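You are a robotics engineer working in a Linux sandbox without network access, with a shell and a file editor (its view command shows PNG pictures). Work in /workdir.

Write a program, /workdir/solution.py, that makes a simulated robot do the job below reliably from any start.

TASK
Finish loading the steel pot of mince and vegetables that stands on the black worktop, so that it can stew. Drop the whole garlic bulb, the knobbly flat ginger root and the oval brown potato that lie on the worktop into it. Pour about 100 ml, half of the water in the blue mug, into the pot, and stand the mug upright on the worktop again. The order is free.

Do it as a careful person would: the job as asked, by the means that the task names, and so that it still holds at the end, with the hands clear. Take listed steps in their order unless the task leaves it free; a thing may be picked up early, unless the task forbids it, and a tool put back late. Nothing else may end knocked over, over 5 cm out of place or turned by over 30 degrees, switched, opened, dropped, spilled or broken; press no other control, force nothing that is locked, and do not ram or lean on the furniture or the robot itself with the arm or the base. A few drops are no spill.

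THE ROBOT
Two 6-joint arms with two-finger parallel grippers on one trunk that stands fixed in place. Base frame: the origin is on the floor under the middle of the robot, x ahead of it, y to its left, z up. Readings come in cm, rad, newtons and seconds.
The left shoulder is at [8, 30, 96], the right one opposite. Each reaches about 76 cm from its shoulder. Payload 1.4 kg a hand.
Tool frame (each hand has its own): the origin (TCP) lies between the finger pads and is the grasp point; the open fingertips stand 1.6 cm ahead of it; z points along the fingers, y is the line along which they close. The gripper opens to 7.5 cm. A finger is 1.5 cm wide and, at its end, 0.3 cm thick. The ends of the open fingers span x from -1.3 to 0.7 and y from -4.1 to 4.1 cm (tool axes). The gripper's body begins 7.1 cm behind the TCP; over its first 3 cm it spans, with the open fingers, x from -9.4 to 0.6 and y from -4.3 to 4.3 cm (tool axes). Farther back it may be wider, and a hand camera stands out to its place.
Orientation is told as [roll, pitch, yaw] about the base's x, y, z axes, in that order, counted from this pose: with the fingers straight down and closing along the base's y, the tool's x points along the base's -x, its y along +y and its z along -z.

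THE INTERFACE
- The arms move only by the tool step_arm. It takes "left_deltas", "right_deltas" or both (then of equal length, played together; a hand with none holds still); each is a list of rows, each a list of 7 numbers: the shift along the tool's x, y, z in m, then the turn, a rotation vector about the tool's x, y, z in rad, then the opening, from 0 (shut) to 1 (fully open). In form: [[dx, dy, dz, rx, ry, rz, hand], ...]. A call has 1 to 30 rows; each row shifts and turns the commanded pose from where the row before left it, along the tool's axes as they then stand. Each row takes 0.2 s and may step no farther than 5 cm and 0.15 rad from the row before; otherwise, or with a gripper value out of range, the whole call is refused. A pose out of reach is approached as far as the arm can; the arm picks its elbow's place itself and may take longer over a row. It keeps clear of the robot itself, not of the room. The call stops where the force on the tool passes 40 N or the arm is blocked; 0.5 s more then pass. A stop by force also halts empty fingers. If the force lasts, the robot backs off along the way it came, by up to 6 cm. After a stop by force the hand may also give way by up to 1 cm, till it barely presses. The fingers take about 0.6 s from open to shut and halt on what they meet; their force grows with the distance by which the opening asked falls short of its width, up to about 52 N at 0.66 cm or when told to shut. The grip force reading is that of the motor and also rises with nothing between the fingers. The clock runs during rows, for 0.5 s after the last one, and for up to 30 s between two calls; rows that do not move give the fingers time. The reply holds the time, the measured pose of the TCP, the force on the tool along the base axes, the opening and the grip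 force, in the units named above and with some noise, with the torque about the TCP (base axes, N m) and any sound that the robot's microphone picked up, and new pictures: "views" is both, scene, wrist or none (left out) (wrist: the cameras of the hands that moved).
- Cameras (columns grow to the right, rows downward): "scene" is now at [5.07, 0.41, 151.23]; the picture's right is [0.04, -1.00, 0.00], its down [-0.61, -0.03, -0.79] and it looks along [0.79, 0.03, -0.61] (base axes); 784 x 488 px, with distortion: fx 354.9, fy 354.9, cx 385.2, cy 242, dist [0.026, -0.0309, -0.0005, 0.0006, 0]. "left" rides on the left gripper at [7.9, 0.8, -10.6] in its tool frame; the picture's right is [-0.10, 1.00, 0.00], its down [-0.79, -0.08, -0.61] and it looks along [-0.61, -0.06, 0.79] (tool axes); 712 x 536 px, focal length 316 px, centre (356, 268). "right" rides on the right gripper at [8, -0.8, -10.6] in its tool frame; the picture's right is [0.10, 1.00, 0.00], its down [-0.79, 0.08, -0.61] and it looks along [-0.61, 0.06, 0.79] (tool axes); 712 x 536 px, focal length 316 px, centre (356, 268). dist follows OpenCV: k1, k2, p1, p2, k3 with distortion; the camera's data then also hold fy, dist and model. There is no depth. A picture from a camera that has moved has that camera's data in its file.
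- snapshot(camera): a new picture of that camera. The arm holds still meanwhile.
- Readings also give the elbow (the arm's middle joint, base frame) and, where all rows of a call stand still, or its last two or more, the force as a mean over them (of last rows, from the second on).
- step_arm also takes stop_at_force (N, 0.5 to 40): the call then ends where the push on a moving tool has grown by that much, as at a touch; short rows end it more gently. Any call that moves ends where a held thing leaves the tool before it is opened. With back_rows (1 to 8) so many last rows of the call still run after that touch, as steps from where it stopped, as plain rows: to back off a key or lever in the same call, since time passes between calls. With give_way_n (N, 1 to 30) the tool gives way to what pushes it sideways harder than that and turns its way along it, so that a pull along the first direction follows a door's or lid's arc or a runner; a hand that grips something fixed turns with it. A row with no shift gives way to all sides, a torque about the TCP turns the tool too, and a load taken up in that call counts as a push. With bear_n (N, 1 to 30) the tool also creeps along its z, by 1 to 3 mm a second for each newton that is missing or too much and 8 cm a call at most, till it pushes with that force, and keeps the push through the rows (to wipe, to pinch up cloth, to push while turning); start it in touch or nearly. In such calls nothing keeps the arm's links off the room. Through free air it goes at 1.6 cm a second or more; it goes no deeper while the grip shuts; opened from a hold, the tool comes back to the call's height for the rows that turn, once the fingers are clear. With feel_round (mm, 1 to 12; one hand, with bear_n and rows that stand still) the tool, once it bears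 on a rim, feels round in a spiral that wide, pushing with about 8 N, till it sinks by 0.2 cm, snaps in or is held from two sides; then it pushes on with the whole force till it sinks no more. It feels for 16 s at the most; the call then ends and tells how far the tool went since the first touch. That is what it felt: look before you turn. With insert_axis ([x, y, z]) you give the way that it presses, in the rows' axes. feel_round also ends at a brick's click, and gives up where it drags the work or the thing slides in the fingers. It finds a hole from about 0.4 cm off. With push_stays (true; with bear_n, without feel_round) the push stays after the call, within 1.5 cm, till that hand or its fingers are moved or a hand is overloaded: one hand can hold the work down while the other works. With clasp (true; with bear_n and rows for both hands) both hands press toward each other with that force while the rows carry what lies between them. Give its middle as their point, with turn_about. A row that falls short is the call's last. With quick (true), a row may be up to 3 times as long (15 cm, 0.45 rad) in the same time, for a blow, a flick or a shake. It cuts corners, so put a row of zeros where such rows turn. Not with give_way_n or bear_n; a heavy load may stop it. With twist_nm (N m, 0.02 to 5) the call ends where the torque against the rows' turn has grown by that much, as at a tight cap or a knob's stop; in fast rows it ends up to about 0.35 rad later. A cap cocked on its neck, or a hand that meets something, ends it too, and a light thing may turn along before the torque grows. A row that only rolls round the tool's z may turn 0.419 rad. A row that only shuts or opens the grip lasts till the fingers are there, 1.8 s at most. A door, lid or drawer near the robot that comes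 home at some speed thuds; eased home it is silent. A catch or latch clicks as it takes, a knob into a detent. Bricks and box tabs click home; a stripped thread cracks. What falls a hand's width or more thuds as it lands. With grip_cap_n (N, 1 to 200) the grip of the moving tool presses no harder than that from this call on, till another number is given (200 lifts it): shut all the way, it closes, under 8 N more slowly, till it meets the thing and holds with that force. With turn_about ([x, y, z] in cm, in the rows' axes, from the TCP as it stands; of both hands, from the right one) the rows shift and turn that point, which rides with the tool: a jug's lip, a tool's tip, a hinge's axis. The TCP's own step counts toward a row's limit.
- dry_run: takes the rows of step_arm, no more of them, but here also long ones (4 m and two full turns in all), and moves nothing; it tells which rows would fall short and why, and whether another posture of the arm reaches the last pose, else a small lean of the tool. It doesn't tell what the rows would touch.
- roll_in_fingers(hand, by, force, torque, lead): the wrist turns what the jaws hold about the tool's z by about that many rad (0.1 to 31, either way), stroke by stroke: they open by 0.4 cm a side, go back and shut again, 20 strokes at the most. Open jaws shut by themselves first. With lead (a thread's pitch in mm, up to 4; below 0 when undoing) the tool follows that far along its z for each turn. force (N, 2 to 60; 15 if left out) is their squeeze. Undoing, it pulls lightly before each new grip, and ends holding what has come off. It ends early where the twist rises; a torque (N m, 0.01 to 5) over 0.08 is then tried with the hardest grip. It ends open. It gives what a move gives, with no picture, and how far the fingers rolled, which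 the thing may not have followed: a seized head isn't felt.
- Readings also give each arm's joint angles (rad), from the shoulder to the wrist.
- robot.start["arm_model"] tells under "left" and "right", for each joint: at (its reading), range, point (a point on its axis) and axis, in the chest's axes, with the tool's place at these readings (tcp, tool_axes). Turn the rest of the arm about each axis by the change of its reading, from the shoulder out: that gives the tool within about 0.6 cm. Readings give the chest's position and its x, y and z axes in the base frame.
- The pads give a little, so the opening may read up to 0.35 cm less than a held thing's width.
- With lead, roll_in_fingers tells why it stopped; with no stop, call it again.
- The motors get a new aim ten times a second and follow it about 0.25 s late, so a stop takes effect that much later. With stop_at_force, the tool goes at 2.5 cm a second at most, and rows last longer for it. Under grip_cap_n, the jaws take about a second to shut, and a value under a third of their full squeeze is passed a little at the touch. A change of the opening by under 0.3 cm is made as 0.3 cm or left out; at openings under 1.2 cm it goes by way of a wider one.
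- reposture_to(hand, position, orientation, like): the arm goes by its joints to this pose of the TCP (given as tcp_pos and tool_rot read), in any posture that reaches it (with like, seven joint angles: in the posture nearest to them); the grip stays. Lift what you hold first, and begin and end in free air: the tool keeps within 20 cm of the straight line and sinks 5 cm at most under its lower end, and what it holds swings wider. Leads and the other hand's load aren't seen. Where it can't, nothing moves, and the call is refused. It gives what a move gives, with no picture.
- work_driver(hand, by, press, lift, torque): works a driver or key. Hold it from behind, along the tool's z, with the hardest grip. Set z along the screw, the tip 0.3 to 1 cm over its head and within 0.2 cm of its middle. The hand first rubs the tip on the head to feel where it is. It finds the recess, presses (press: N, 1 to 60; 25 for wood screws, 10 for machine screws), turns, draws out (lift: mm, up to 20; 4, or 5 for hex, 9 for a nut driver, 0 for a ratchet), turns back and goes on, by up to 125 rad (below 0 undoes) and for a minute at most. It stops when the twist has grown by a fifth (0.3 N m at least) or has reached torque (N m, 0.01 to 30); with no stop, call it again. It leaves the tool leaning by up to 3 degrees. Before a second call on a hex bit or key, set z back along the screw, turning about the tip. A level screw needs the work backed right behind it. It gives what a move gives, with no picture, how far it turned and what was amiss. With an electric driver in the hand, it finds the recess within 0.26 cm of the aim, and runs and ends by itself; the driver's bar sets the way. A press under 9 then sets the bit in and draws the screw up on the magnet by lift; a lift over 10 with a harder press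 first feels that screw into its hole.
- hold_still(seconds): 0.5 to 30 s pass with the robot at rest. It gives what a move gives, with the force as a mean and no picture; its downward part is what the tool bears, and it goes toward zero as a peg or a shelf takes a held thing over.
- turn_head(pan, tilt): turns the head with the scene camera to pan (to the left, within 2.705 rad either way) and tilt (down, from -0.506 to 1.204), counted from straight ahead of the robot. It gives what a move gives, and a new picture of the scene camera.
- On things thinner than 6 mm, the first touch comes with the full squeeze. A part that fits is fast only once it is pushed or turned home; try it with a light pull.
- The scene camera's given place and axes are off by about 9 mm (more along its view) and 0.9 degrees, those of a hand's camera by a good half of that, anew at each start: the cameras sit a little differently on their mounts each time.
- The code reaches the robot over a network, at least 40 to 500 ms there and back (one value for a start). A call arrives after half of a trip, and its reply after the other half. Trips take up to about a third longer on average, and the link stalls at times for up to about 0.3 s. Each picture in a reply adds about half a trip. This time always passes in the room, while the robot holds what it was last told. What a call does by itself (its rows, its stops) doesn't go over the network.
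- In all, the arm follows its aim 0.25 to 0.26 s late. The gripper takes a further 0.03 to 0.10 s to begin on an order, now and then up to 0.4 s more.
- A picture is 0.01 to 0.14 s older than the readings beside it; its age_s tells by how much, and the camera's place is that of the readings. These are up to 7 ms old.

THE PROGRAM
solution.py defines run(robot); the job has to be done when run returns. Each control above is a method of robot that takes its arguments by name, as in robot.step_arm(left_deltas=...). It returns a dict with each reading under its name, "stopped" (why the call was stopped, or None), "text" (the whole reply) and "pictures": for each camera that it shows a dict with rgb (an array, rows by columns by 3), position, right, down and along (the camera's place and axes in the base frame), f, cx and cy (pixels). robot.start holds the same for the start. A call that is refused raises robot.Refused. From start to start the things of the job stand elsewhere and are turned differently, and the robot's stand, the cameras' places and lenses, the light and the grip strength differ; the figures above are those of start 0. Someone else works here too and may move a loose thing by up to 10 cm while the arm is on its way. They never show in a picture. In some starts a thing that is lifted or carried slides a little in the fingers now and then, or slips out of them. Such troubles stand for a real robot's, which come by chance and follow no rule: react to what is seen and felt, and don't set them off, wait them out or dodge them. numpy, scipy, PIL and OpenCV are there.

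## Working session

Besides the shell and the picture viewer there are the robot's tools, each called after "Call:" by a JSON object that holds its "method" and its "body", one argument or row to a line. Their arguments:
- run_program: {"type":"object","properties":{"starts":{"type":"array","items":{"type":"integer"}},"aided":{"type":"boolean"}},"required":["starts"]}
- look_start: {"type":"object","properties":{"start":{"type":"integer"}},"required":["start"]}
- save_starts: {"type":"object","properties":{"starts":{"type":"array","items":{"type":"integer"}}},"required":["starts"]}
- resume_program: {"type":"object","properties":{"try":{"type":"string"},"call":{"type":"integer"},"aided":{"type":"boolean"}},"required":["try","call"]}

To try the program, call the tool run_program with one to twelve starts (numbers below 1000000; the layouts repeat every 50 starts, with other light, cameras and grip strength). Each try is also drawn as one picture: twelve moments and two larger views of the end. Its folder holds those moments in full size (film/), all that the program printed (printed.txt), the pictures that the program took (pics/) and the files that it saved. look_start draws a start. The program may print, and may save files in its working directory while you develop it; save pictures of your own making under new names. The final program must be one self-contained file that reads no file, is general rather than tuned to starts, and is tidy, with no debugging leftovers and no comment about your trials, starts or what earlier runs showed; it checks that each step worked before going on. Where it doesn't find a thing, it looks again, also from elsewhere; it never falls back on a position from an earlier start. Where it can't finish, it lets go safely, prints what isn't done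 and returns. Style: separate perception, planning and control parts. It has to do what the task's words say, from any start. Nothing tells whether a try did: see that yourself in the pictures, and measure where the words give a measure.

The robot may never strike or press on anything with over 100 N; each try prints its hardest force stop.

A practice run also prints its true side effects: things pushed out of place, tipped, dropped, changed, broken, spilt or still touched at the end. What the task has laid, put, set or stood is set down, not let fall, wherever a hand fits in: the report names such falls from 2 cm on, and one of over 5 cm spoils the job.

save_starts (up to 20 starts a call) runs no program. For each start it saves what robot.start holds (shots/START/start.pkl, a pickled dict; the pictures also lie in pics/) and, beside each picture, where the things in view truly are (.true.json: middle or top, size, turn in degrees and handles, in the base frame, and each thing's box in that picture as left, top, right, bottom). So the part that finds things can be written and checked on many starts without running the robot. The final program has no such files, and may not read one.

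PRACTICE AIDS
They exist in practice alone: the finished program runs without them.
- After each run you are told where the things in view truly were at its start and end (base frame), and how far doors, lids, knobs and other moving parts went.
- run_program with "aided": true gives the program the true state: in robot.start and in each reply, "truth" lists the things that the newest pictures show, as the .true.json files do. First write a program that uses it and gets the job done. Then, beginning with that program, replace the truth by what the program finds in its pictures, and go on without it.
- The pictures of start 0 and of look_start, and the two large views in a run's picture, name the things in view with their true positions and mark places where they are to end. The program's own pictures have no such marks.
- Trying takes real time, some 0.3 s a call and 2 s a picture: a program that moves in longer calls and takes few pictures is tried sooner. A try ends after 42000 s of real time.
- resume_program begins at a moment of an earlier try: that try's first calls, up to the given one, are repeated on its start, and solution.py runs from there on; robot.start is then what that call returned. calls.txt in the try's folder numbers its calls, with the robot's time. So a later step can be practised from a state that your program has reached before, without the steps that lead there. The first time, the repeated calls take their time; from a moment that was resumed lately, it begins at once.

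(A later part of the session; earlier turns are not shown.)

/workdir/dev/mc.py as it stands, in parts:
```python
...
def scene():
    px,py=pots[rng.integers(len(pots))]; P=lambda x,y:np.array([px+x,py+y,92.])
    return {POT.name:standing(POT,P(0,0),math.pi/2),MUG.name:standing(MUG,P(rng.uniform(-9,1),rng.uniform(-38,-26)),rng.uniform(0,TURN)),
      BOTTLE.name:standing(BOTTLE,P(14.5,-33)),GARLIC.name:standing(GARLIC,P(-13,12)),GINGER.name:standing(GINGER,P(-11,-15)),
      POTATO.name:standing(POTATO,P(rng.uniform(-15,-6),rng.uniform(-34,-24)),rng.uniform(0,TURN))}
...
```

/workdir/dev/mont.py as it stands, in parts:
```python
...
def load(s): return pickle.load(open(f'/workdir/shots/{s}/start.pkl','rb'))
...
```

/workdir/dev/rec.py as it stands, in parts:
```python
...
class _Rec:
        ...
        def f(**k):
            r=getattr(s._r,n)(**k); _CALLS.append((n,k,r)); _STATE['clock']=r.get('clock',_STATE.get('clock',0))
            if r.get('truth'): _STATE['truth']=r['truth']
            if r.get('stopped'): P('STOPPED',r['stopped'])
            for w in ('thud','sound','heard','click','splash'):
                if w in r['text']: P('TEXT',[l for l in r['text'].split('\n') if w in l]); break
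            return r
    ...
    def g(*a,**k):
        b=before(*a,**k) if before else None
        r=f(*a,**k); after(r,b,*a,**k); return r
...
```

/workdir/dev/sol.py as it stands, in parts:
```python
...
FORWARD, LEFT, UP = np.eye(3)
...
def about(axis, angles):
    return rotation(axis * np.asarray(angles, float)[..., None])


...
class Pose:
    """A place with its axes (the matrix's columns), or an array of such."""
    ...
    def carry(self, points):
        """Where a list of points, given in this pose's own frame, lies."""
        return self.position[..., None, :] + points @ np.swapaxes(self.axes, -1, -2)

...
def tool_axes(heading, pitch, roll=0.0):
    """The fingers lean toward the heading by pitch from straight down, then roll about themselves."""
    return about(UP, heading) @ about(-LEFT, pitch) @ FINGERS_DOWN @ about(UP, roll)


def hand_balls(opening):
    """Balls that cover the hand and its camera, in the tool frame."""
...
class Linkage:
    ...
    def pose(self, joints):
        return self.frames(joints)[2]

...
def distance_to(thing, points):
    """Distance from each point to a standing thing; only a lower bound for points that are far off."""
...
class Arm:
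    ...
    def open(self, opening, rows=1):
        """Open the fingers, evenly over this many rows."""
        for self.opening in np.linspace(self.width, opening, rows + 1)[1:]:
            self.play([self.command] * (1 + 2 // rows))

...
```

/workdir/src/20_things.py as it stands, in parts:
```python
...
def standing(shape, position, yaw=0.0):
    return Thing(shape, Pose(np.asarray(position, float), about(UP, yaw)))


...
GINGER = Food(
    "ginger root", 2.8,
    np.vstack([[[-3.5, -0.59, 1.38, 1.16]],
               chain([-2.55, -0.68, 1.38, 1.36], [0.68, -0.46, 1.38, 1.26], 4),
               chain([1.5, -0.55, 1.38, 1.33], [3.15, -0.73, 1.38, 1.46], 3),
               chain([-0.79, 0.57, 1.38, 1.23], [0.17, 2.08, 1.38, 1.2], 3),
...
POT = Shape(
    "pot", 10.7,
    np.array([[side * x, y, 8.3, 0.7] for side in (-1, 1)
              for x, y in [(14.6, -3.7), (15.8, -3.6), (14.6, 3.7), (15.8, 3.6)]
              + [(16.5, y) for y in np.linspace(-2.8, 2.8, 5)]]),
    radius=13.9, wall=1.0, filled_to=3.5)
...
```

Call:
{"method": "run_program", "body": {
  "starts": [113,114,115,116,117,118,119],
  "aided": true
}}

```text
start 113: the program ran to its end; ended at 290 s after 103 calls; force stops 0; side effects: none; picture: runs/020_start113/film.png
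truly, at the start (base frame, cm): garlic bulb middle [37.1, 17.0, 94.6], turned -90.0 degrees; steel pot middle [50.1, 5.0, 97.3], turned -90.0 degrees; ginger root middle [39.1, -10.0, 93.4], turned 0.0 degrees; potato middle [37.6, -20.0, 94.6], turned 0.0 degrees; mug middle [49.2, -22.1, 96.7], turned -105.0 degrees; black worktop top [69.0, -56.0, 92.0], turned -90.0 degrees; front right burner knob middle [42.3, 33.0, 82.8], turned to 0.0 degrees (shut 0.0, open 170.0); back right burner knob middle [42.3, 40.5, 82.8], turned to 0.0 degrees (shut 0.0, open 170.0); wooden spoon middle [48.2, -43.0, 92.6], turned 0.0 degrees; jar lid middle [49.0, -60.0, 102.0], turned -90.0 degrees; garlic paste jar middle [49.0, -60.0, 97.1], turned -90.0 degrees; medium burner cap middle [59.2, 43.1, 91.9], turned -90.0 degrees; oven temperature knob middle [42.3, 61.8, 82.8], turned to 0.0 degrees (shut 0.0, open 270.0); pan support middle [71.5, 42.8, 91.8], turned -90.0 degrees
truly, at the end (base frame, cm): garlic bulb middle [43.4, 11.9, 97.5], turned -92.0 degrees; steel pot middle [50.1, 5.0, 97.3], turned -90.0 degrees; ginger root middle [52.2, 8.3, 97.0], turned -44.0 degrees; potato middle [47.4, 2.3, 97.0], turned 40.0 degrees; mug middle [50.0, -22.0, 96.7], turned -105.0 degrees; black worktop top [69.0, -56.0, 92.0], turned -90.0 degrees; wooden spoon middle [48.2, -43.0, 92.6], turned 0.0 degrees; jar lid middle [49.0, -60.0, 102.0], turned -90.0 degrees; back right burner knob middle [42.3, 40.5, 82.8], turned to 0.0 degrees (shut 0.0, open 170.0); garlic paste jar middle [49.0, -60.0, 97.1], turned -90.0 degrees; front right burner knob middle [42.3, 33.0, 82.8], turned to 0.0 degrees (shut 0.0, open 170.0); oven temperature knob middle [42.3, 61.8, 82.8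], turned to 0.0 degrees (shut 0.0, open 270.0); medium burner cap middle [59.2, 43.1, 91.9], turned -90.0 degrees; sunflower oil bottle middle [64.6, -28.0, 105.6], turned -120.0 degrees; lid middle [64.6, -28.0, 118.7], turned -120.0 degrees; onion bowl middle [67.6, -40.5, 95.7], turned -90.0 degrees
truly, parts that move: front right burner knob turns from 0 (shut) to 170 (open) degrees: 0 at the start, 0 to 0 on the way, 0 at the end; back right burner knob turns from 0 (shut) to 170 (open) degrees: 0 at the start, 0 to 0 on the way, 0 at the end; oven temperature knob turns from 0 (shut) to 270 (open) degrees: 0 at the start, 0 to 0 on the way, 0 at the end; top drawer slides from 0 (shut) to 475 (open) mm: 0 at the start, 0 to 0 on the way, 0 at the end; back left burner knob turns from 0 (shut) to 170 (open) degrees: 0 at the start, 0 to 0 on the way, 0 at the end; second drawer slides from 0 (shut) to 475 (open) mm: 0 at the start, 0 to 0 on the way, 0 at the end
Done: the three foods are in the pot, and about 106 ml of water.

start 114: the program ran to its end; ended at 335 s after 139 calls; force stops 0; side effects: none; picture: runs/020_start114/film.png
truly, at the start (base frame, cm): garlic bulb middle [53.0, 19.1, 94.6], turned -90.0 degrees; steel pot middle [66.0, 7.1, 97.3], turned -90.0 degrees; ginger root middle [55.0, -7.9, 93.4], turned 0.0 degrees; potato middle [51.5, -17.5, 94.6], turned 97.0 degrees; mug middle [64.5, -26.3, 96.7], turned -131.0 degrees; black worktop top [84.0, -51.0, 92.0], turned -90.0 degrees; front right burner knob middle [57.3, 38.0, 82.8], turned to 0.0 degrees (shut 0.0, open 170.0); back right burner knob middle [57.3, 45.5, 82.8], turned to 0.0 degrees (shut 0.0, open 170.0); wooden spoon middle [64.1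, -40.9, 92.6], turned 0.0 degrees; garlic paste jar middle [64.0, -55.0, 97.1], turned -90.0 degrees; jar lid middle [64.0, -55.0, 102.0], turned -90.0 degrees; medium burner cap middle [74.2, 48.1, 91.9], turned -90.0 degrees; left pan cupboard door middle [52.9, -39.1, 51.6], turned to 0.0 degrees (shut 0.0, open 108.0); sunflower oil bottle middle [80.5, -25.9, 105.6], turned -120.0 degrees; top drawer middle [72.7, 3.0, 78.9], slid to 0.0 (shut 0.0, open 47.5)
truly, at the end (base frame, cm): garlic bulb middle [60.7, 13.3, 97.6], turned -102.0 degrees; steel pot middle [66.0, 7.1, 97.3], turned -90.0 degrees; ginger root middle [68.3, 3.5, 96.4], turned -8.0 degrees; potato middle [62.5, 6.4, 96.6], turned 46.0 degrees; mug middle [54.9, -12.7, 96.7], turned -114.0 degrees; black worktop top [84.0, -51.0, 92.0], turned -90.0 degrees; back right burner knob middle [57.3, 45.5, 82.8], turned to 0.0 degrees (shut 0.0, open 170.0); front right burner knob middle [57.3, 38.0, 82.8], turned to 0.0 degrees (shut 0.0, open 170.0); jar lid middle [64.0, -55.0, 102.0], turned -90.0 degrees; garlic paste jar middle [64.0, -55.0, 97.1], turned -90.0 degrees; wooden spoon middle [64.1, -40.9, 92.6], turned 0.0 degrees
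truly, parts that move: front right burner knob turns from 0 (shut) to 170 (open) degrees: 0 at the start, 0 to 0 on the way, 0 at the end; back right burner knob turns from 0 (shut) to 170 (open) degrees: 0 at the start, 0 to 0 on the way, 0 at the end; left pan cupboard door turns from 0 (shut) to 108 (open) degrees: 0 at the start, 0 to 0 on the way, 0 at the end; top drawer slides from 0 (shut) to 475 (open) mm: 0 at the start, 0 to 0 on the way, 0 at the end; second drawer slides from 0 (shut) to 475 (open) mm: 0 at the start, 0 to 0 on the way, 0 at the end
Looking again: the right arm was stopped (row 1 (row 1: the arm is stretched; short by 0.0 cm and 0.07 rad)).
Looking again: the right arm was stopped (row 1 (row 1: the arm is stretched; short by 1.3 cm and 0.0 rad)).
Done: the three foods are in the pot, and about 97 ml of water.

start 115: the program ran to its end; ended at 331 s after 134 calls; force stops 0; side effects: none; picture: runs/020_start115/film.png
truly, at the start (base frame, cm): garlic bulb middle [43.0, 18.2, 94.6], turned -90.0 degrees; steel pot middle [56.0, 6.2, 97.3], turned -90.0 degrees; ginger root middle [45.0, -8.8, 93.4], turned 0.0 degrees; potato middle [42.8, -22.0, 94.6], turned -73.0 degrees; mug middle [54.5, -19.7, 96.7], turned 97.0 degrees; black worktop top [74.0, -51.0, 92.0], turned -90.0 degrees; front right burner knob middle [47.3, 38.0, 82.8], turned to 0.0 degrees (shut 0.0, open 170.0); back right burner knob middle [47.3, 45.5, 82.8], turned to 0.0 degrees (shut 0.0, open 170.0); wooden spoon middle [54.1, -41.8, 92.6], turned 0.0 degrees; garlic paste jar middle [54.0, -55.0, 97.1], turned -90.0 degrees; jar lid middle [54.0, -55.0, 102.0], turned -90.0 degrees; medium burner cap middle [64.2, 48.1,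 91.9], turned -90.0 degrees; left pan cupboard door middle [42.9, -39.1, 51.6], turned to 0.0 degrees (shut 0.0, open 108.0); top drawer middle [62.7, 3.0, 78.9], slid to 0.0 (shut 0.0, open 47.5); onion bowl middle [73.5, -39.3, 95.7], turned -90.0 degrees
truly, at the end (base frame, cm): garlic bulb middle [61.4, 1.9, 97.0], turned -148.0 degrees; steel pot middle [56.0, 6.2, 97.3], turned -90.0 degrees; ginger root middle [57.5, 11.9, 96.9], turned -25.0 degrees; potato middle [53.3, 5.3, 96.8], turned 37.0 degrees; mug middle [55.7, -18.7, 96.7], turned 97.0 degrees; black worktop top [74.0, -51.0, 92.0], turned -90.0 degrees; jar lid middle [54.0, -55.0, 102.0], turned -90.0 degrees; garlic paste jar middle [54.0, -55.0, 97.1], turned -90.0 degrees; wooden spoon middle [54.1, -41.8, 92.6], turned 0.0 degrees; back right burner knob middle [47.3, 45.5, 82.8], turned to 0.0 degrees (shut 0.0, open 170.0); front right burner knob middle [47.3, 38.0, 82.8], turned to 0.0 degrees (shut 0.0, open 170.0); medium burner cap middle [64.2, 48.1, 91.9], turned -90.0 degrees; oven temperature knob middle [47.3, 66.8, 82.8], turned to 0.0 degrees (shut 0.0, open 270.0)
truly, parts that move: front right burner knob turns from 0 (shut) to 170 (open) degrees: 0 at the start, 0 to 0 on the way, 0 at the end; back right burner knob turns from 0 (shut) to 170 (open) degrees: 0 at the start, 0 to 0 on the way, 0 at the end; left pan cupboard door turns from 0 (shut) to 108 (open) degrees: 0 at the start, 0 to 0 on the way, 0 at the end; top drawer slides from 0 (shut) to 475 (open) mm: 0 at the start, 0 to 0 on the way, 0 at the end; oven temperature knob turns from 0 (shut) to 270 (open) degrees: 0 at the start, 0 to 0 on the way, 0 at the end; second drawer slides from 0 (shut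) to 475 (open) mm: 0 at the start, 0 to 0 on the way, 0 at the end
Looking again: the ginger root is 2.5 cm from where it was.
Looking again: the left arm was stopped (stopped in row 3 (left hand): the held thing left the tool; the commanded pose is now the measured one).
Done: the three foods are in the pot, and about 97 ml of water.

start 116: the program ran to its end; ended at 277 s after 111 calls; force stops 0; side effects: none; picture: runs/020_start116/film.png
truly, at the start (base frame, cm): garlic bulb middle [43.0, 22.0, 94.6], turned -90.0 degrees; steel pot middle [56.0, 10.0, 97.3], turned -90.0 degrees; ginger root middle [45.0, -5.0, 93.4], turned 0.0 degrees; potato middle [43.5, -15.0, 94.6], turned 0.0 degrees; mug middle [56.6, -21.0, 96.7], turned -17.0 degrees; black worktop top [74.0, -51.0, 92.0], turned -90.0 degrees; front right burner knob middle [47.3, 38.0, 82.8], turned to 0.0 degrees (shut 0.0, open 170.0); wooden spoon middle [54.1, -38.0, 92.6], turned 0.0 degrees; garlic paste jar middle [54.0, -55.0, 97.1], turned -90.0 degrees; jar lid middle [54.0, -55.0, 102.0], turned -90.0 degrees; medium burner cap middle [64.2, 48.1, 91.9], turned -90.0 degrees; left pan cupboard door middle [42.9, -39.1, 51.6], turned to 0.0 degrees (shut 0.0, open 108.0); top drawer middle [62.7, 3.0, 78.9], slid to 0.0 (shut 0.0, open 47.5); sunflower oil bottle middle [70.5, -23.0, 105.6], turned -120.0 degrees; onion bowl middle [73.5, -35.5, 95.7], turned -90.0 degrees
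truly, at the end (base frame, cm): garlic bulb middle [61.6, 6.0, 96.9], turned -89.0 degrees; steel pot middle [56.0, 10.0, 97.3], turned -90.0 degrees; ginger root middle [59.5, 13.9, 97.2], turned -49.0 degrees; potato middle [52.0, 9.3, 96.8], turned 43.0 degrees; mug middle [57.2, -21.2, 96.7], turned -19.0 degrees; black worktop top [74.0, -51.0, 92.0], turned -90.0 degrees; jar lid middle [54.0, -55.0, 102.0], turned -90.0 degrees; garlic paste jar middle [54.0, -55.0, 97.1], turned -90.0 degrees; back right burner knob middle [47.3, 45.5, 82.8], turned to 0.0 degrees (shut 0.0, open 170.0); front right burner knob middle [47.3, 38.0, 82.8], turned to 0.0 degrees (shut 0.0, open 170.0); wooden spoon middle [54.1, -38.0, 92.6], turned 0.0 degrees; medium burner cap middle [64.2, 48.1, 91.9], turned -90.0 degrees; oven temperature knob middle [47.3, 66.8, 82.8], turned to 0.0 degrees (shut 0.0, open 270.0)
truly, parts that move: front right burner knob turns from 0 (shut) to 170 (open) degrees: 0 at the start, 0 to 0 on the way, 0 at the end; left pan cupboard door turns from 0 (shut) to 108 (open) degrees: 0 at the start, 0 to 0 on the way, 0 at the end; top drawer slides from 0 (shut) to 475 (open) mm: 0 at the start, 0 to 0 on the way, 0 at the end; back right burner knob turns from 0 (shut) to 170 (open) degrees: 0 at the start, 0 to 0 on the way, 0 at the end; oven temperature knob turns from 0 (shut) to 270 (open) degrees: 0 at the start, 0 to 0 on the way, 0 at the end; second drawer slides from 0 (shut) to 475 (open) mm: 0 at the start, 0 to 0 on the way, 0 at the end
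Looking again: the potato is 1.9 cm from where it was.
Done: the three foods are in the pot, and about 99 ml of water.

start 117: the program ran to its end; ended at 338 s after 124 calls; force stops 0; side effects: ginger on the floor; picture: runs/020_start117/film.png
truly, at the start (base frame, cm): garlic bulb middle [43.0, 19.9, 94.6], turned -90.0 degrees; steel pot middle [56.0, 7.9, 97.3], turned -90.0 degrees; ginger root middle [45.0, -7.1, 93.4], turned 0.0 degrees; potato middle [41.8, -16.0, 94.6], turned -174.0 degrees; mug middle [51.0, -28.4, 96.7], turned -138.0 degrees; black worktop top [74.0, -51.0, 92.0], turned -90.0 degrees; front right burner knob middle [47.3, 38.0, 82.8], turned to 0.0 degrees (shut 0.0, open 170.0); back right burner knob middle [47.3, 45.5, 82.8], turned to 0.0 degrees (shut 0.0, open 170.0); wooden spoon middle [54.1, -40.1, 92.6], turned 0.0 degrees; garlic paste jar middle [54.0, -55.0, 97.1], turned -90.0 degrees; jar lid middle [54.0, -55.0, 102.0], turned -90.0 degrees; medium burner cap middle [64.2, 48.1, 91.9], turned -90.0 degrees; left pan cupboard door middle [42.9, -39.1, 51.6], turned to 0.0 degrees (shut 0.0, open 108.0); sunflower oil bottle middle [70.5, -25.1, 105.6], turned -120.0 degrees; top drawer middle [62.7, 3.0, 78.9], slid to 0.0 (shut 0.0, open 47.5); onion bowl middle [73.5, -37.6, 95.7], turned -90.0 degrees
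truly, at the end (base frame, cm): garlic bulb middle [52.4, 15.8, 97.8], turned -101.0 degrees; steel pot middle [56.0, 7.9, 97.3], turned -90.0 degrees; potato middle [53.2, 6.1, 96.9], turned -146.0 degrees; mug middle [51.1, -28.6, 96.7], turned -133.0 degrees; black worktop top [74.0, -51.0, 92.0], turned -90.0 degrees; jar lid middle [54.0, -55.0, 102.0], turned -90.0 degrees; garlic paste jar middle [54.0, -55.0, 97.1], turned -90.0 degrees; wooden spoon middle [54.1, -40.1, 92.6], turned 0.0 degrees; front right burner knob middle [47.3, 38.0, 82.8], turned to 0.0 degrees (shut 0.0, open 170.0); back right burner knob middle [47.3, 45.5, 82.8], turned to 0.0 degrees (shut 0.0, open 170.0); medium burner cap middle [64.2, 48.1, 91.9], turned -90.0 degrees; oven temperature knob middle [47.3, 66.8, 82.8], turned to 0.0 degrees (shut 0.0, open 270.0)
truly, parts that move: front right burner knob turns from 0 (shut) to 170 (open) degrees: 0 at the start, 0 to 0 on the way, 0 at the end; back right burner knob turns from 0 (shut) to 170 (open) degrees: 0 at the start, 0 to 0 on the way, 0 at the end; left pan cupboard door turns from 0 (shut) to 108 (open) degrees: 0 at the start, 0 to 0 on the way, 0 at the end; top drawer slides from 0 (shut) to 475 (open) mm: 0 at the start, 0 to 0 on the way, 0 at the end; oven temperature knob turns from 0 (shut) to 270 (open) degrees: 0 at the start, 0 to 0 on the way, 0 at the end; second drawer slides from 0 (shut) to 475 (open) mm: 0 at the start, 0 to 0 on the way, 0 at the end
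Looking again: the ginger root is 1.7 cm from where it was.
Looking again: the left arm was stopped (stopped in row 7 (left hand): the held thing left the tool; the commanded pose is now the measured one).
Done: the three foods are in the pot, and about 108 ml of water.

start 118: the program ran to its end; ended at 449 s after 180 calls; force stops 0; side effects: none; picture: runs/020_start118/film.png
truly, at the start (base frame, cm): garlic bulb middle [53.0, 28.1, 94.6], turned -90.0 degrees; steel pot middle [66.0, 16.1, 97.3], turned -90.0 degrees; ginger root middle [55.0, 1.1, 93.4], turned 0.0 degrees; potato middle [51.4, -13.3, 94.6], turned -103.0 degrees; mug middle [67.0, -18.6, 96.7], turned -11.0 degrees; black worktop top [84.0, -41.0, 92.0], turned -90.0 degrees; front right burner knob middle [57.3, 48.0, 82.8], turned to 0.0 degrees (shut 0.0, open 170.0); wooden spoon middle [64.1, -31.9, 92.6], turned 0.0 degrees; garlic paste jar middle [64.0, -45.0, 97.1], turned -90.0 degrees; back right burner knob middle [57.3, 55.5, 82.8], turned to 0.0 degrees (shut 0.0, open 170.0); jar lid middle [64.0, -45.0, 102.0], turned -90.0 degrees; top drawer middle [72.7, 13.0, 78.9], slid to 0.0 (shut 0.0, open 47.5); left pan cupboard door middle [52.9, -29.1, 51.6], turned to 0.0 degrees (shut 0.0, open 108.0); second drawer middle [72.7, 13.0, 64.3], slid to 0.0 (shut 0.0, open 47.5); medium burner cap middle [74.2, 58.1, 91.9], turned -90.0 degrees; onion bowl middle [83.5, -29.4, 95.7], turned -90.0 degrees
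truly, at the end (base frame, cm): garlic bulb middle [71.5, 11.9, 96.8], turned -94.0 degrees; steel pot middle [66.0, 16.1, 97.3], turned -90.0 degrees; ginger root middle [69.5, 18.7, 96.6], turned -149.0 degrees; potato middle [59.2, 12.9, 96.2], turned -149.0 degrees; mug middle [56.7, -2.2, 96.7], turned -27.0 degrees; black worktop top [84.0, -41.0, 92.0], turned -90.0 degrees; jar lid middle [64.0, -45.0, 102.0], turned -90.0 degrees; garlic paste jar middle [64.0, -45.0, 97.1], turned -90.0 degrees; front right burner knob middle [57.3, 48.0, 82.8], turned to 0.0 degrees (shut 0.0, open 170.0); back right burner knob middle [57.3, 55.5, 82.8], turned to 0.0 degrees (shut 0.0, open 170.0)
truly, parts that move: front right burner knob turns from 0 (shut) to 170 (open) degrees: 0 at the start, 0 to 0 on the way, 0 at the end; back right burner knob turns from 0 (shut) to 170 (open) degrees: 0 at the start, 0 to 0 on the way, 0 at the end; top drawer slides from 0 (shut) to 475 (open) mm: 0 at the start, 0 to 0 on the way, 0 at the end; left pan cupboard door turns from 0 (shut) to 108 (open) degrees: 0 at the start, 0 to 0 on the way, 0 at the end; second drawer slides from 0 (shut) to 475 (open) mm: 0 at the start, 0 to 0 on the way, 0 at the end
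Looking again: the ginger root is 1.7 cm from where it was.
Looking again: the ginger root is not where it was.
Looking again: the left arm was stopped (stopped in row 4 (left hand): the held thing left the tool; the commanded pose is now the measured one).
Looking again: the garlic bulb is 1.8 cm from where it was.
Done: the three foods are in the pot, and about 109 ml of water.

start 119: the program ran to its end; ended at 296 s after 103 calls; force stops 0; side effects: none; picture: runs/020_start119/film.png
truly, at the start (base frame, cm): garlic bulb middle [43.0, 18.7, 94.6], turned -90.0 degrees; steel pot middle [56.0, 6.7, 97.3], turned -90.0 degrees; ginger root middle [45.0, -8.3, 93.4], turned 0.0 degrees; potato middle [48.8, -17.7, 94.6], turned -168.0 degrees; mug middle [51.6, -29.8, 96.7], turned -160.0 degrees; black worktop top [74.0, -51.0, 92.0], turned -90.0 degrees; front right burner knob middle [47.3, 38.0, 82.8], turned to 0.0 degrees (shut 0.0, open 170.0); wooden spoon middle [54.1, -41.3, 92.6], turned 0.0 degrees; garlic paste jar middle [54.0, -55.0, 97.1], turned -90.0 degrees; jar lid middle [54.0, -55.0, 102.0], turned -90.0 degrees; medium burner cap middle [64.2, 48.1, 91.9], turned -90.0 degrees; left pan cupboard door middle [42.9, -39.1, 51.6], turned to 0.0 degrees (shut 0.0, open 108.0); sunflower oil bottle middle [70.5, -26.3, 105.6], turned -120.0 degrees; top drawer middle [62.7, 3.0, 78.9], slid to 0.0 (shut 0.0, open 47.5); onion bowl middle [73.5, -38.8, 95.7], turned -90.0 degrees
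truly, at the end (base frame, cm): garlic bulb middle [62.2, 2.6, 96.6], turned -41.0 degrees; steel pot middle [56.0, 6.7, 97.3], turned -90.0 degrees; ginger root middle [56.6, 11.4, 96.9], turned -15.0 degrees; potato middle [53.1, 3.6, 97.0], turned -140.0 degrees; mug middle [51.8, -30.0, 96.7], turned -154.0 degrees; black worktop top [74.0, -51.0, 92.0], turned -90.0 degrees; jar lid middle [54.0, -55.0, 102.0], turned -90.0 degrees; garlic paste jar middle [54.0, -55.0, 97.1], turned -90.0 degrees; wooden spoon middle [54.1, -41.3, 92.6], turned 0.0 degrees; back right burner knob middle [47.3, 45.5, 82.8], turned to 0.0 degrees (shut 0.0, open 170.0); front right burner knob middle [47.3, 38.0, 82.8], turned to 0.0 degrees (shut 0.0, open 170.0); medium burner cap middle [64.2, 48.1, 91.9], turned -90.0 degrees; oven temperature knob middle [47.3, 66.8, 82.8], turned to 0.0 degrees (shut 0.0, open 270.0)
truly, parts that move: front right burner knob turns from 0 (shut) to 170 (open) degrees: 0 at the start, 0 to 0 on the way, 0 at the end; left pan cupboard door turns from 0 (shut) to 108 (open) degrees: 0 at the start, 0 to 0 on the way, 0 at the end; top drawer slides from 0 (shut) to 475 (open) mm: 0 at the start, 0 to 0 on the way, 0 at the end; back right burner knob turns from 0 (shut) to 170 (open) degrees: 0 at the start, 0 to 0 on the way, 0 at the end; oven temperature knob turns from 0 (shut) to 270 (open) degrees: 0 at the start, 0 to 0 on the way, 0 at the end; second drawer slides from 0 (shut) to 475 (open) mm: 0 at the start, 0 to 0 on the way, 0 at the end
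Done: the three foods are in the pot, and about 106 ml of water.
```

```bash
cd /workdir; for s in 115 117 118; do echo == $s; grep -B5 -A9 'STOPPED' runs/020_start$s/dbg.txt | grep -v 'learn\|MISHAP' | cut -c1-200; done; grep POTLOOK runs/020*/dbg.txt | cut -c1-260
```

```text
== 115
[36|98s]   go l [41.7 -8.9 94. ] err [-0.02  0.03  0.18] dq [ 0.   0.1 -0.6  0.6 -0.   0.1] lead [0. 0. 0. 0. 0. 0.] w 5.09
[36|98s] reached ginger root left q [-54.9  44.6  54.1  58.8  27.4  48. ] cost 2.35 width 2.7 pitch 35.0
[37|99s] shut 2.16 52.0
[38|102s] STOPPED stopped in row 3 (left hand): the held thing left the tool; the commanded pose is now the measured one
[42|106s] opened at [-15.61 -15.91   3.26] w 5.09
[43|108s]   go l [38.6 -8.9 98.7] err [-0.05 -0.09 -0.68] dq [-0.1 -0.1  1.7 -1.4 -0.1 -0.3] lead [0. 0. 0. 0. 0. 0.] w 5.09
[44|115s]   go l [ 28.9  42.7 110.9] err [ 0.02 -0.17 -0.09] dq [-0.1 -0.2  0.3 -0.1 -0.3  0.2] lead [0. 0. 0. 0. 0. 0.] w 5.09
[45|116s] patch ginger root 0.0
[45|116s] survey {'pot': (57.2, 7.0, 90), 'mug': (55.7, -21.2, 99), 'oil bo': (70.3, -25.2, 0), 'ginger': (48.1, -8.0, 12), 'garlic': (43.3, 19.0, 0)} in pot {'potato': (55.0, 5.8)}
[46|125s]   go l [ 39.6 -10.2  99. ] err [-0.04 -0.21  0.14] dq [-0.1 -0.7  1.  -1.2 -0.3 -0.2] lead [0. 0. 0. 0. 0. 0.] w 5.09
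== 117
[38|111s]   go l [41.9 -7.6 94.1] err [0.09 0.12 0.3 ] dq [ 0.1  0.  -0.7  0.8  0.1  0.3] lead [ 0.   0.1 -0.6  0.2  0.  -0.2] w 5.1
[39|112s]   go l [41.9 -7.8 93.9] err [ 0.14 -0.04  0.1 ] dq [ 0.1  0.  -0.2 -0.2 -0.1 -0.3] lead [-0.1  0.1 -0.1 -0.4 -0.1 -0.4] w 5.1
[39|112s] reached ginger root left q [-52.9  40.3  61.7  54.4  26.8  46.1] cost 2.34 width 2.7 pitch 35.0
[40|114s] shut 2.24 60.1
[41|117s]   go l [41.4 -7.8 95.9] err [-0.03  0.01 -0.18] dq [ 0.1  0.5 -0.5  0.5 -0.4 -0.3] lead [-0.1  0.1 -0.1 -0.3 -0.1 -0.3] w 2.24
[42|120s] STOPPED stopped in row 7 (left hand): the held thing left the tool; the commanded pose is now the measured one
[42|120s] TEXT ['heard: thud']
[46|126s] opened at [-15.19 -15.73  17.96] w 5.1
[47|127s]   go l [ 42.1  -7.4 110.3] err [-0.06  0.01  0.38] dq [-0.  -0.2 -0.4  0.1 -0.1 -0.1] lead [0. 0. 0. 0. 0. 0.] w 5.1
[48|133s]   go l [ 28.5  42.1 111.1] err [0.08 0.01 0.11] dq [-0.   0.2 -0.4  0.1 -0.1 -0.1] lead [0. 0. 0. 0. 0. 0.] w 5.1
[49|134s] patch ginger root 0.0
[50|137s] patch ginger root 0.0
[51|141s] patch ginger root 0.0
[52|143s] patch ginger root 0.0
== 118
[41|113s]   go l [52.6 -6.1 93.9] err [-0.21  0.09  0.22] dq [-0.1 -0.7  0.8 -0.  -0.   0.3] lead [0. 0. 0. 0. 0. 0.] w 5.09
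[42|114s]   go l [52.8 -6.1 93.7] err [-0.09  0.07 -0.01] dq [ 0.  -0.3  0.4 -0.  -0.1  0.2] lead [ 0.   0.5 -0.5  0.   0.  -0.2] w 5.09
[42|114s] reached ginger root left q [-43.9  46.5  56.6  38.   24.4  27.3] cost 2.5 width 2.7 pitch 45.0
[43|116s] shut 2.09 59.1
[44|118s] STOPPED stopped in row 4 (left hand): the held thing left the tool; the commanded pose is now the measured one
[48|123s] opened at [-12.88 -22.38   3.76] w 5.09
[49|125s]   go l [49.3 -6.1 98.7] err [-0.01 -0.12 -0.6 ] dq [-0.1  0.4  0.6 -0.6 -0.1 -0.1] lead [0. 0. 0. 0. 0. 0.] w 5.09
[50|131s]   go l [ 28.3  42.5 110.8] err [-0.15 -0.03 -0.21] dq [ 0.2 -0.4  0.8 -0.2 -0.3 -0.4] lead [0. 0. 0. 0. 0. 0.] w 5.09
[51|132s] patch ginger root 0.0
[51|132s] survey {'pot': (65.6, 15.9, 90), 'mug': (64.7, -18.4, -15), 'oil bo': (78.4, -15.7, 0), 'ginger': (61.8, -7.6, 24), 'garlic': (52.1, 27.5, 0)} in pot {'potato': (61.6, 13.5)}
[52|139s]   go r [ 55.6 -11.4 100.1] err [ 0.47 -0.14  0.52] dq [-0.3  0.4 -1.5  0.2 -0.   0.2] lead [-0.  -0.1 -0.1 -0.1  0.   0. ] w 5.09
runs/020_start113/dbg.txt:[40|117s] POTLOOK [53.04  8.4  94.5 ] [52.79  8.15 94.5 ] {'name': 'ginger root', 'centre': [52.2, 8.3, 97.5], 'size': [9.3, 6.6, 2.8], 'yaw': -41.0, 'tilt': 11, 'foot_top_z': [95.0, 99.9]} [-13.44  10.28  17.09]
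runs/020_start114/dbg.txt:[47|117s] POTLOOK [68.35  1.97 94.5 ] [68.6   2.72 94.5 ] {'name': 'ginger root', 'centre': [68.1, 3.6, 97.1], 'size': [9.3, 6.6, 2.8], 'yaw': -9.0, 'tilt': 39, 'foot_top_z': [92.6, 101.6]} [-14.94  14.9   21.55]
runs/020_start115/dbg.txt:[62|163s] POTLOOK [58.65 11.39 94.5 ] [58.65 12.39 94.5 ] {'name': 'ginger root', 'centre': [57.6, 12.0, 97.4], 'size': [9.3, 6.6, 2.8], 'yaw': -25.0, 'tilt': 3, 'foot_top_z': [95.7, 99.0]} [-14.14  11.46  16.25]
runs/020_start116/dbg.txt:[46|121s] POTLOOK [58.67 10.9  94.5 ] [58.42 12.9  94.5 ] {'name': 'ginger root', 'centre': [59.6, 13.8, 97.7], 'size': [9.3, 6.6, 2.8], 'yaw': -49.0, 'tilt': 10, 'foot_top_z': [95.5, 99.9]} [-14.91  10.62  17.93]
runs/020_start117/dbg.txt:[57|158s] POTLOOK [64.8   1.21 94.5 ] [65.55  1.21 94.5 ] {'name': 'ginger root', 'centre': [28.5, 8.0, 1.4], 'size': [9.3, 6.6, 2.8], 'yaw': -60.0, 'tilt': 0, 'foot_top_z': [0.0, 2.8]} [-14.42  11.26  16.5 ]
runs/020_start118/dbg.txt:[76|184s] POTLOOK [67.47 17.16 94.5 ] [68.47 17.91 94.5 ] {'name': 'ginger root', 'centre': [69.7, 18.8, 97.1], 'size': [9.3, 6.6, 2.8], 'yaw': -148.0, 'tilt': 175, 'foot_top_z': [95.3, 99.0]} [-15.97  11.21  21.03]
runs/020_start119/dbg.txt:[41|120s] POTLOOK [56.53 10.58 94.5 ] [56.78 11.58 94.5 ] {'name': 'ginger root', 'centre': [56.6, 11.5, 97.4], 'size': [9.3, 6.6, 2.8], 'yaw': -16.0, 'tilt': 4, 'foot_top_z': [95.7, 99.0]} [-14.11  12.84  20.31]
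```

View /workdir/runs/020_start117/film.png

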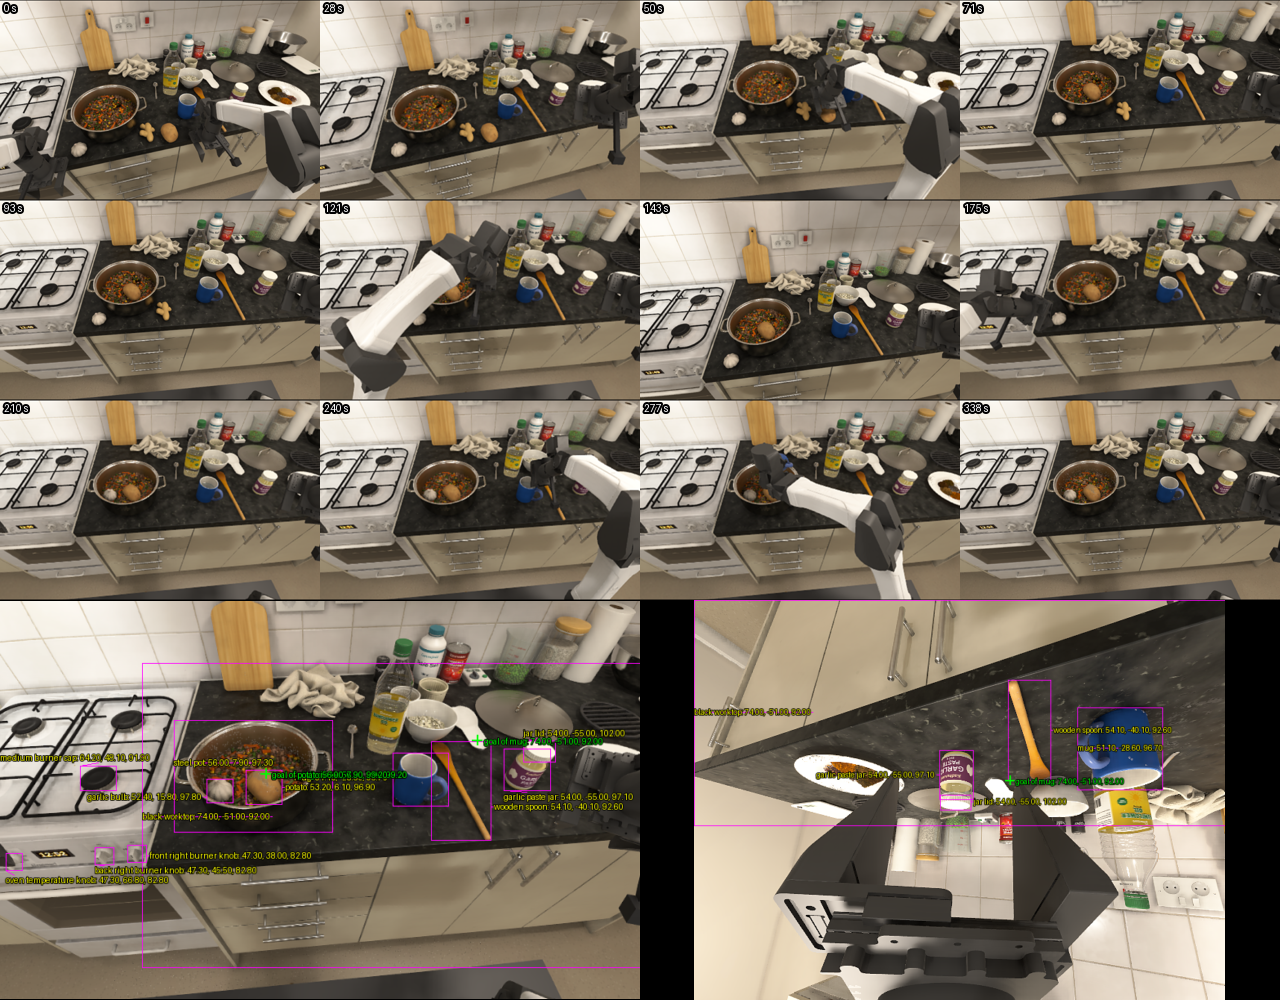

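```bash
cd /workdir; cat > dev/g2.py <<'E'
import sys; sys.path.insert(0,'/workdir/dev')
from mc import *
np.set_printoptions(suppress=True,precision=1,linewidth=200)
pot=standing(POT,[56,5,92.],math.pi/2); g=standing(GINGER,[45,-10,92.]); h=GINGER.holds[0]; hb=hand_balls(7.5)
for dyaw in (0,0.15):
 for lean in (0,5,10):
  row=[]
  for pitch in (35,40,45,50,55,60,65):
    ax=about(UP,h.along+dyaw)@about(FORWARD,math.radians(lean))@tool_axes(0.,math.radians(pitch))
    tool=Pose(g.pose.carry(np.array([h.point]))[0]-ax@np.array([-.2,0,.6]),ax); c=tool.carry(hb[:,:3]); d=distance_to(pot,c)-hb[:,3]; i=d.argmin()
    k=hb[:,2]<-3; fl=(c[k,2]-92-hb[k,3]); j=fl.argmin()
    row.append('%4.1f(z%4.1f) fl%4.1f@%3.0f'%(d[i],c[i,2]-92,fl[j],c[k][j,0]-56))
  print(dyaw,lean,' | '.join(row))
E
python3 dev/g2.py; python3 - <<'E'
import json,glob,pickle,numpy as np
for s in range(20):
    t=json.load(open(glob.glob(f'/workdir/shots/{s}/pics/*scene.true.json')[0])); t=t.get('things',t) if isinstance(t,dict) else t
    T={x['name']:x for x in t}; st=pickle.load(open(f'/workdir/shots/{s}/start.pkl','rb'))
    if s==0: print(T['steel pot'],T['black worktop'])
    w=T['black worktop']; print(s,T['steel pot']['centre'][0],(w.get('top') or w.get('centre'))[0],st['left_tcp_pos'][0],st['right_tcp_pos'][0],end=' ; ')
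import cv2
a=cv2.imread('/workdir/runs/020_start117/pot.png'); b=cv2.resize(cv2.imread('/workdir/runs/020_start117/potmap.png'),(536,536),interpolation=0)
cv2.imwrite('/workdir/view/s.png',np.hstack([a,b]))
E
grep 'patch ginger' runs/020_start117/dbg.txt | tr '\n' ' '; grep -h 'patch' runs/018*/dbg.txt runs/020*/dbg.txt | awk '$NF>0{printf "%s:%.0f ",substr($3,1,3),$NF}'
```

```text
0 0 -1.3(z10.6) fl 3.6@-12 | -1.3(z10.8) fl 2.5@-25 | -1.0(z10.9) fl 1.2@-25 | -0.4(z10.9) fl-0.1@-25 |  0.3(z10.9) fl-1.4@-25 |  0.7(z 1.8) fl-2.7@-25 |  0.7(z 1.9) fl-4.0@-25
0 5 -1.1(z11.0) fl 3.2@-12 | -0.9(z11.2) fl 2.5@-25 | -0.4(z11.3) fl 1.2@-25 |  0.2(z11.4) fl-0.1@-25 |  0.7(z 2.0) fl-1.4@-25 |  0.7(z 2.1) fl-2.7@-25 |  0.8(z 2.2) fl-4.0@-25
0 10 -0.7(z11.3) fl 2.7@-12 | -0.3(z11.5) fl 2.4@-25 |  0.3(z11.6) fl 1.2@-25 |  0.7(z 2.3) fl-0.1@-25 |  0.8(z 2.4) fl-1.4@-25 |  0.8(z 2.5) fl-2.7@-25 |  0.8(z 2.5) fl-4.0@-25
0.15 0 -1.5(z10.6) fl 3.6@-11 | -1.2(z10.8) fl 2.5@-25 | -0.5(z10.9) fl 1.2@-25 |  0.3(z10.9) fl-0.1@-25 |  1.0(z10.9) fl-1.4@-25 |  1.1(z 1.8) fl-2.7@-25 |  1.1(z 1.9) fl-4.0@-25
0.15 5 -1.1(z11.0) fl 3.2@-11 | -0.6(z11.2) fl 2.5@-24 |  0.0(z11.3) fl 1.2@-25 |  0.7(z11.4) fl-0.1@-25 |  1.1(z 2.0) fl-1.4@-25 |  1.1(z 2.1) fl-2.7@-25 |  1.2(z 2.2) fl-4.0@-25
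0.15 10 -0.7(z11.3) fl 2.7@-11 | -0.1(z11.5) fl 2.4@-24 |  0.6(z11.6) fl 1.2@-25 |  1.1(z 2.3) fl-0.1@-25 |  1.1(z 2.4) fl-1.4@-25 |  1.2(z 2.5) fl-2.7@-25 |  1.2(z 2.5) fl-4.0@-25
{'name': 'steel pot', 'centre': [63.9, 10.0, 97.3], 'size': [34.1, 27.8, 10.7], 'yaw': -90.0, 'tilt': 0, 'foot_top_z': [92.0, 102.7], 'handles': [[63.9, -6.3, 100.3], [63.9, 26.4, 100.3]], 'box': [270, 220, 425, 329]} {'name': 'black worktop', 'top': [84.0, -51.0, 92.0], 'size': [156.0, 67.0], 'yaw': -90.0, 'box': [241, 176, 809, 511]}
0 63.9 84.0 30.51 39.89 ; 1 56.0 74.0 30.31 30.45 ; 2 54.4 74.0 37.56 30.67 ; 3 51.0 69.0 30.62 23.68 ; 4 56.0 74.0 30.59 29.4 ; 5 51.0 69.0 30.57 23.69 ; 6 56.0 74.0 30.58 30.64 ; 7 56.0 74.0 30.59 29.27 ; 8 56.0 74.0 30.63 30.66 ; 9 56.0 74.0 30.6 29.36 ; 10 53.7 74.0 30.53 30.7 ; 11 56.0 74.0 30.58 30.69 ; 12 56.0 74.0 30.25 30.7 ; 13 50.1 69.0 30.6 23.67 ; 14 66.0 84.0 39.7 39.39 ; 15 56.0 74.0 30.73 29.38 ; 16 56.0 74.0 30.68 30.52 ; 17 56.0 74.0 30.67 30.65 ; 18 66.0 84.0 39.94 39.66 ; 19 56.0 74.0 30.72 30.63 ; [32|93s] patch ginger root 0.0 [49|134s] patch ginger root 0.0 [50|137s] patch ginger root 0.0 [51|141s] patch ginger root 0.0 [52|143s] patch ginger root 0.0 [53|146s] patch ginger root 0.0 [55|154s] patch ginger root 3.9375 [57|158s] patch ginger root 13.5625 pot:45 gin:33 gar:10 pot:43 gin:29 gar:28 pot:31 gin:36 gar:20 pot:45 gin:5 gar:27 pot:51 gin:32 gar:3 pot:52 gar:20 gin:31 pot:41 gin:31 gin:30 gar:12 pot:42 gin:12 gin:19 gar:14 pot:46 gin:27 gin:42 gar:23 pot:41 gin:33 gin:26 gar:24 pot:44 gin:4 gin:14 gar:22 pot:21 gin:34 gin:48 gar:25 pot:46 gin:31 gin:43 gar:23 
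```

View /workdir/view/s.png

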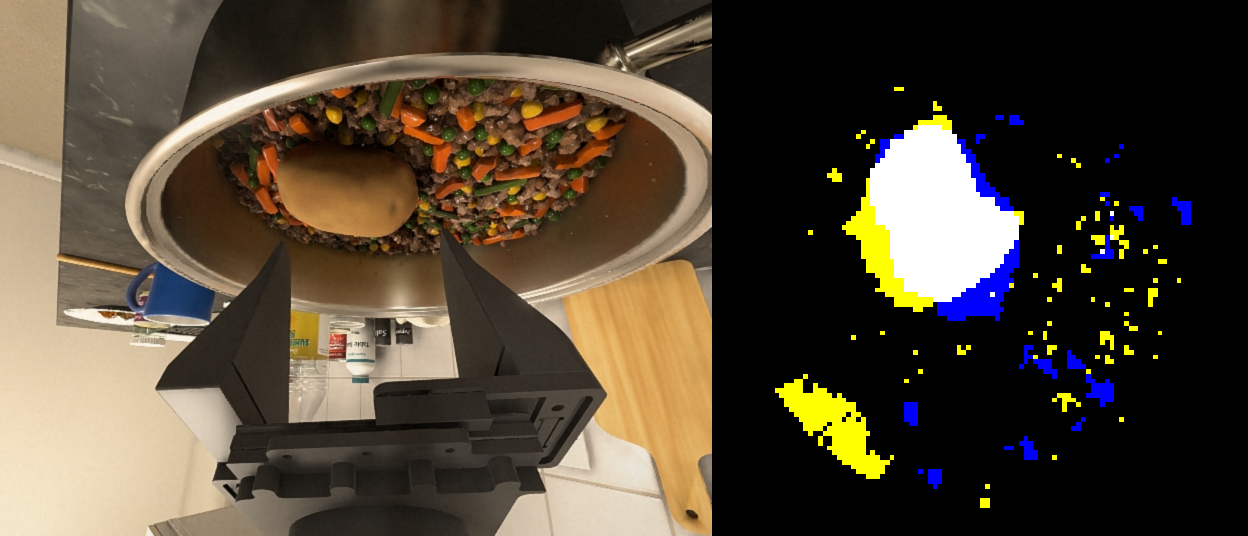

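```bash
cd /workdir; ls; wc -l src/*.py; ls dev runs
```

```text
dev
pics
runs
shots
solution.py
src
src_v1
src_v2
src_v3
src_v4
start0
view
   17 src/00_head.py
  102 src/10_geometry.py
  150 src/20_things.py
  127 src/30_robot.py
  494 src/40_perception.py
  395 src/50_planning.py
  214 src/60_control.py
  473 src/70_job.py
 1972 total
dev:
blk.py
build.py
draw.py
e1.py
e2.py
e3.py
e4.py
ed.py
exp_base.py
fitfood.py
fitsag.py
g1.py
g2.py
gin.py
grab.py
grab_held.py
grab_track.py
held7.pkl
holds.py
kin.py
lv.py
mc.py
mc2.py
mkslip.py
mont.py
obs.pkl
potlook.py
press.py
rec.py
replay.py
sheet.py
slip.py
sol.py
spy.py
t1.py
t2.py
t3.py
t4.py
t5.py
ta.py
th.py
tp.py
tpot.py
tq.py
ts.py
tw.py
tw2.py
vis.py
vis2.py

runs:
002_start0
003_start13
004_start12
004_start2
004_start4
005_start13
006_start13
007_start13
008_start0
008_start4
008_start6
009_start13
010_start4
011_start14
011_start18
011_start50
011_start54
012_start14
013_start100
013_start101
013_start102
013_start103
013_start104
013_start105
014_start102
014_start105
014_start106
014_start54
015_start106
016_start106
017_start101
017_start107
018_start107
018_start108
018_start109
018_start110
018_start111
018_start112
019_start105
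019_start110
019_start50
019_start54
020_start113
020_start114
020_start115
020_start116
020_start117
020_start118
020_start119
```

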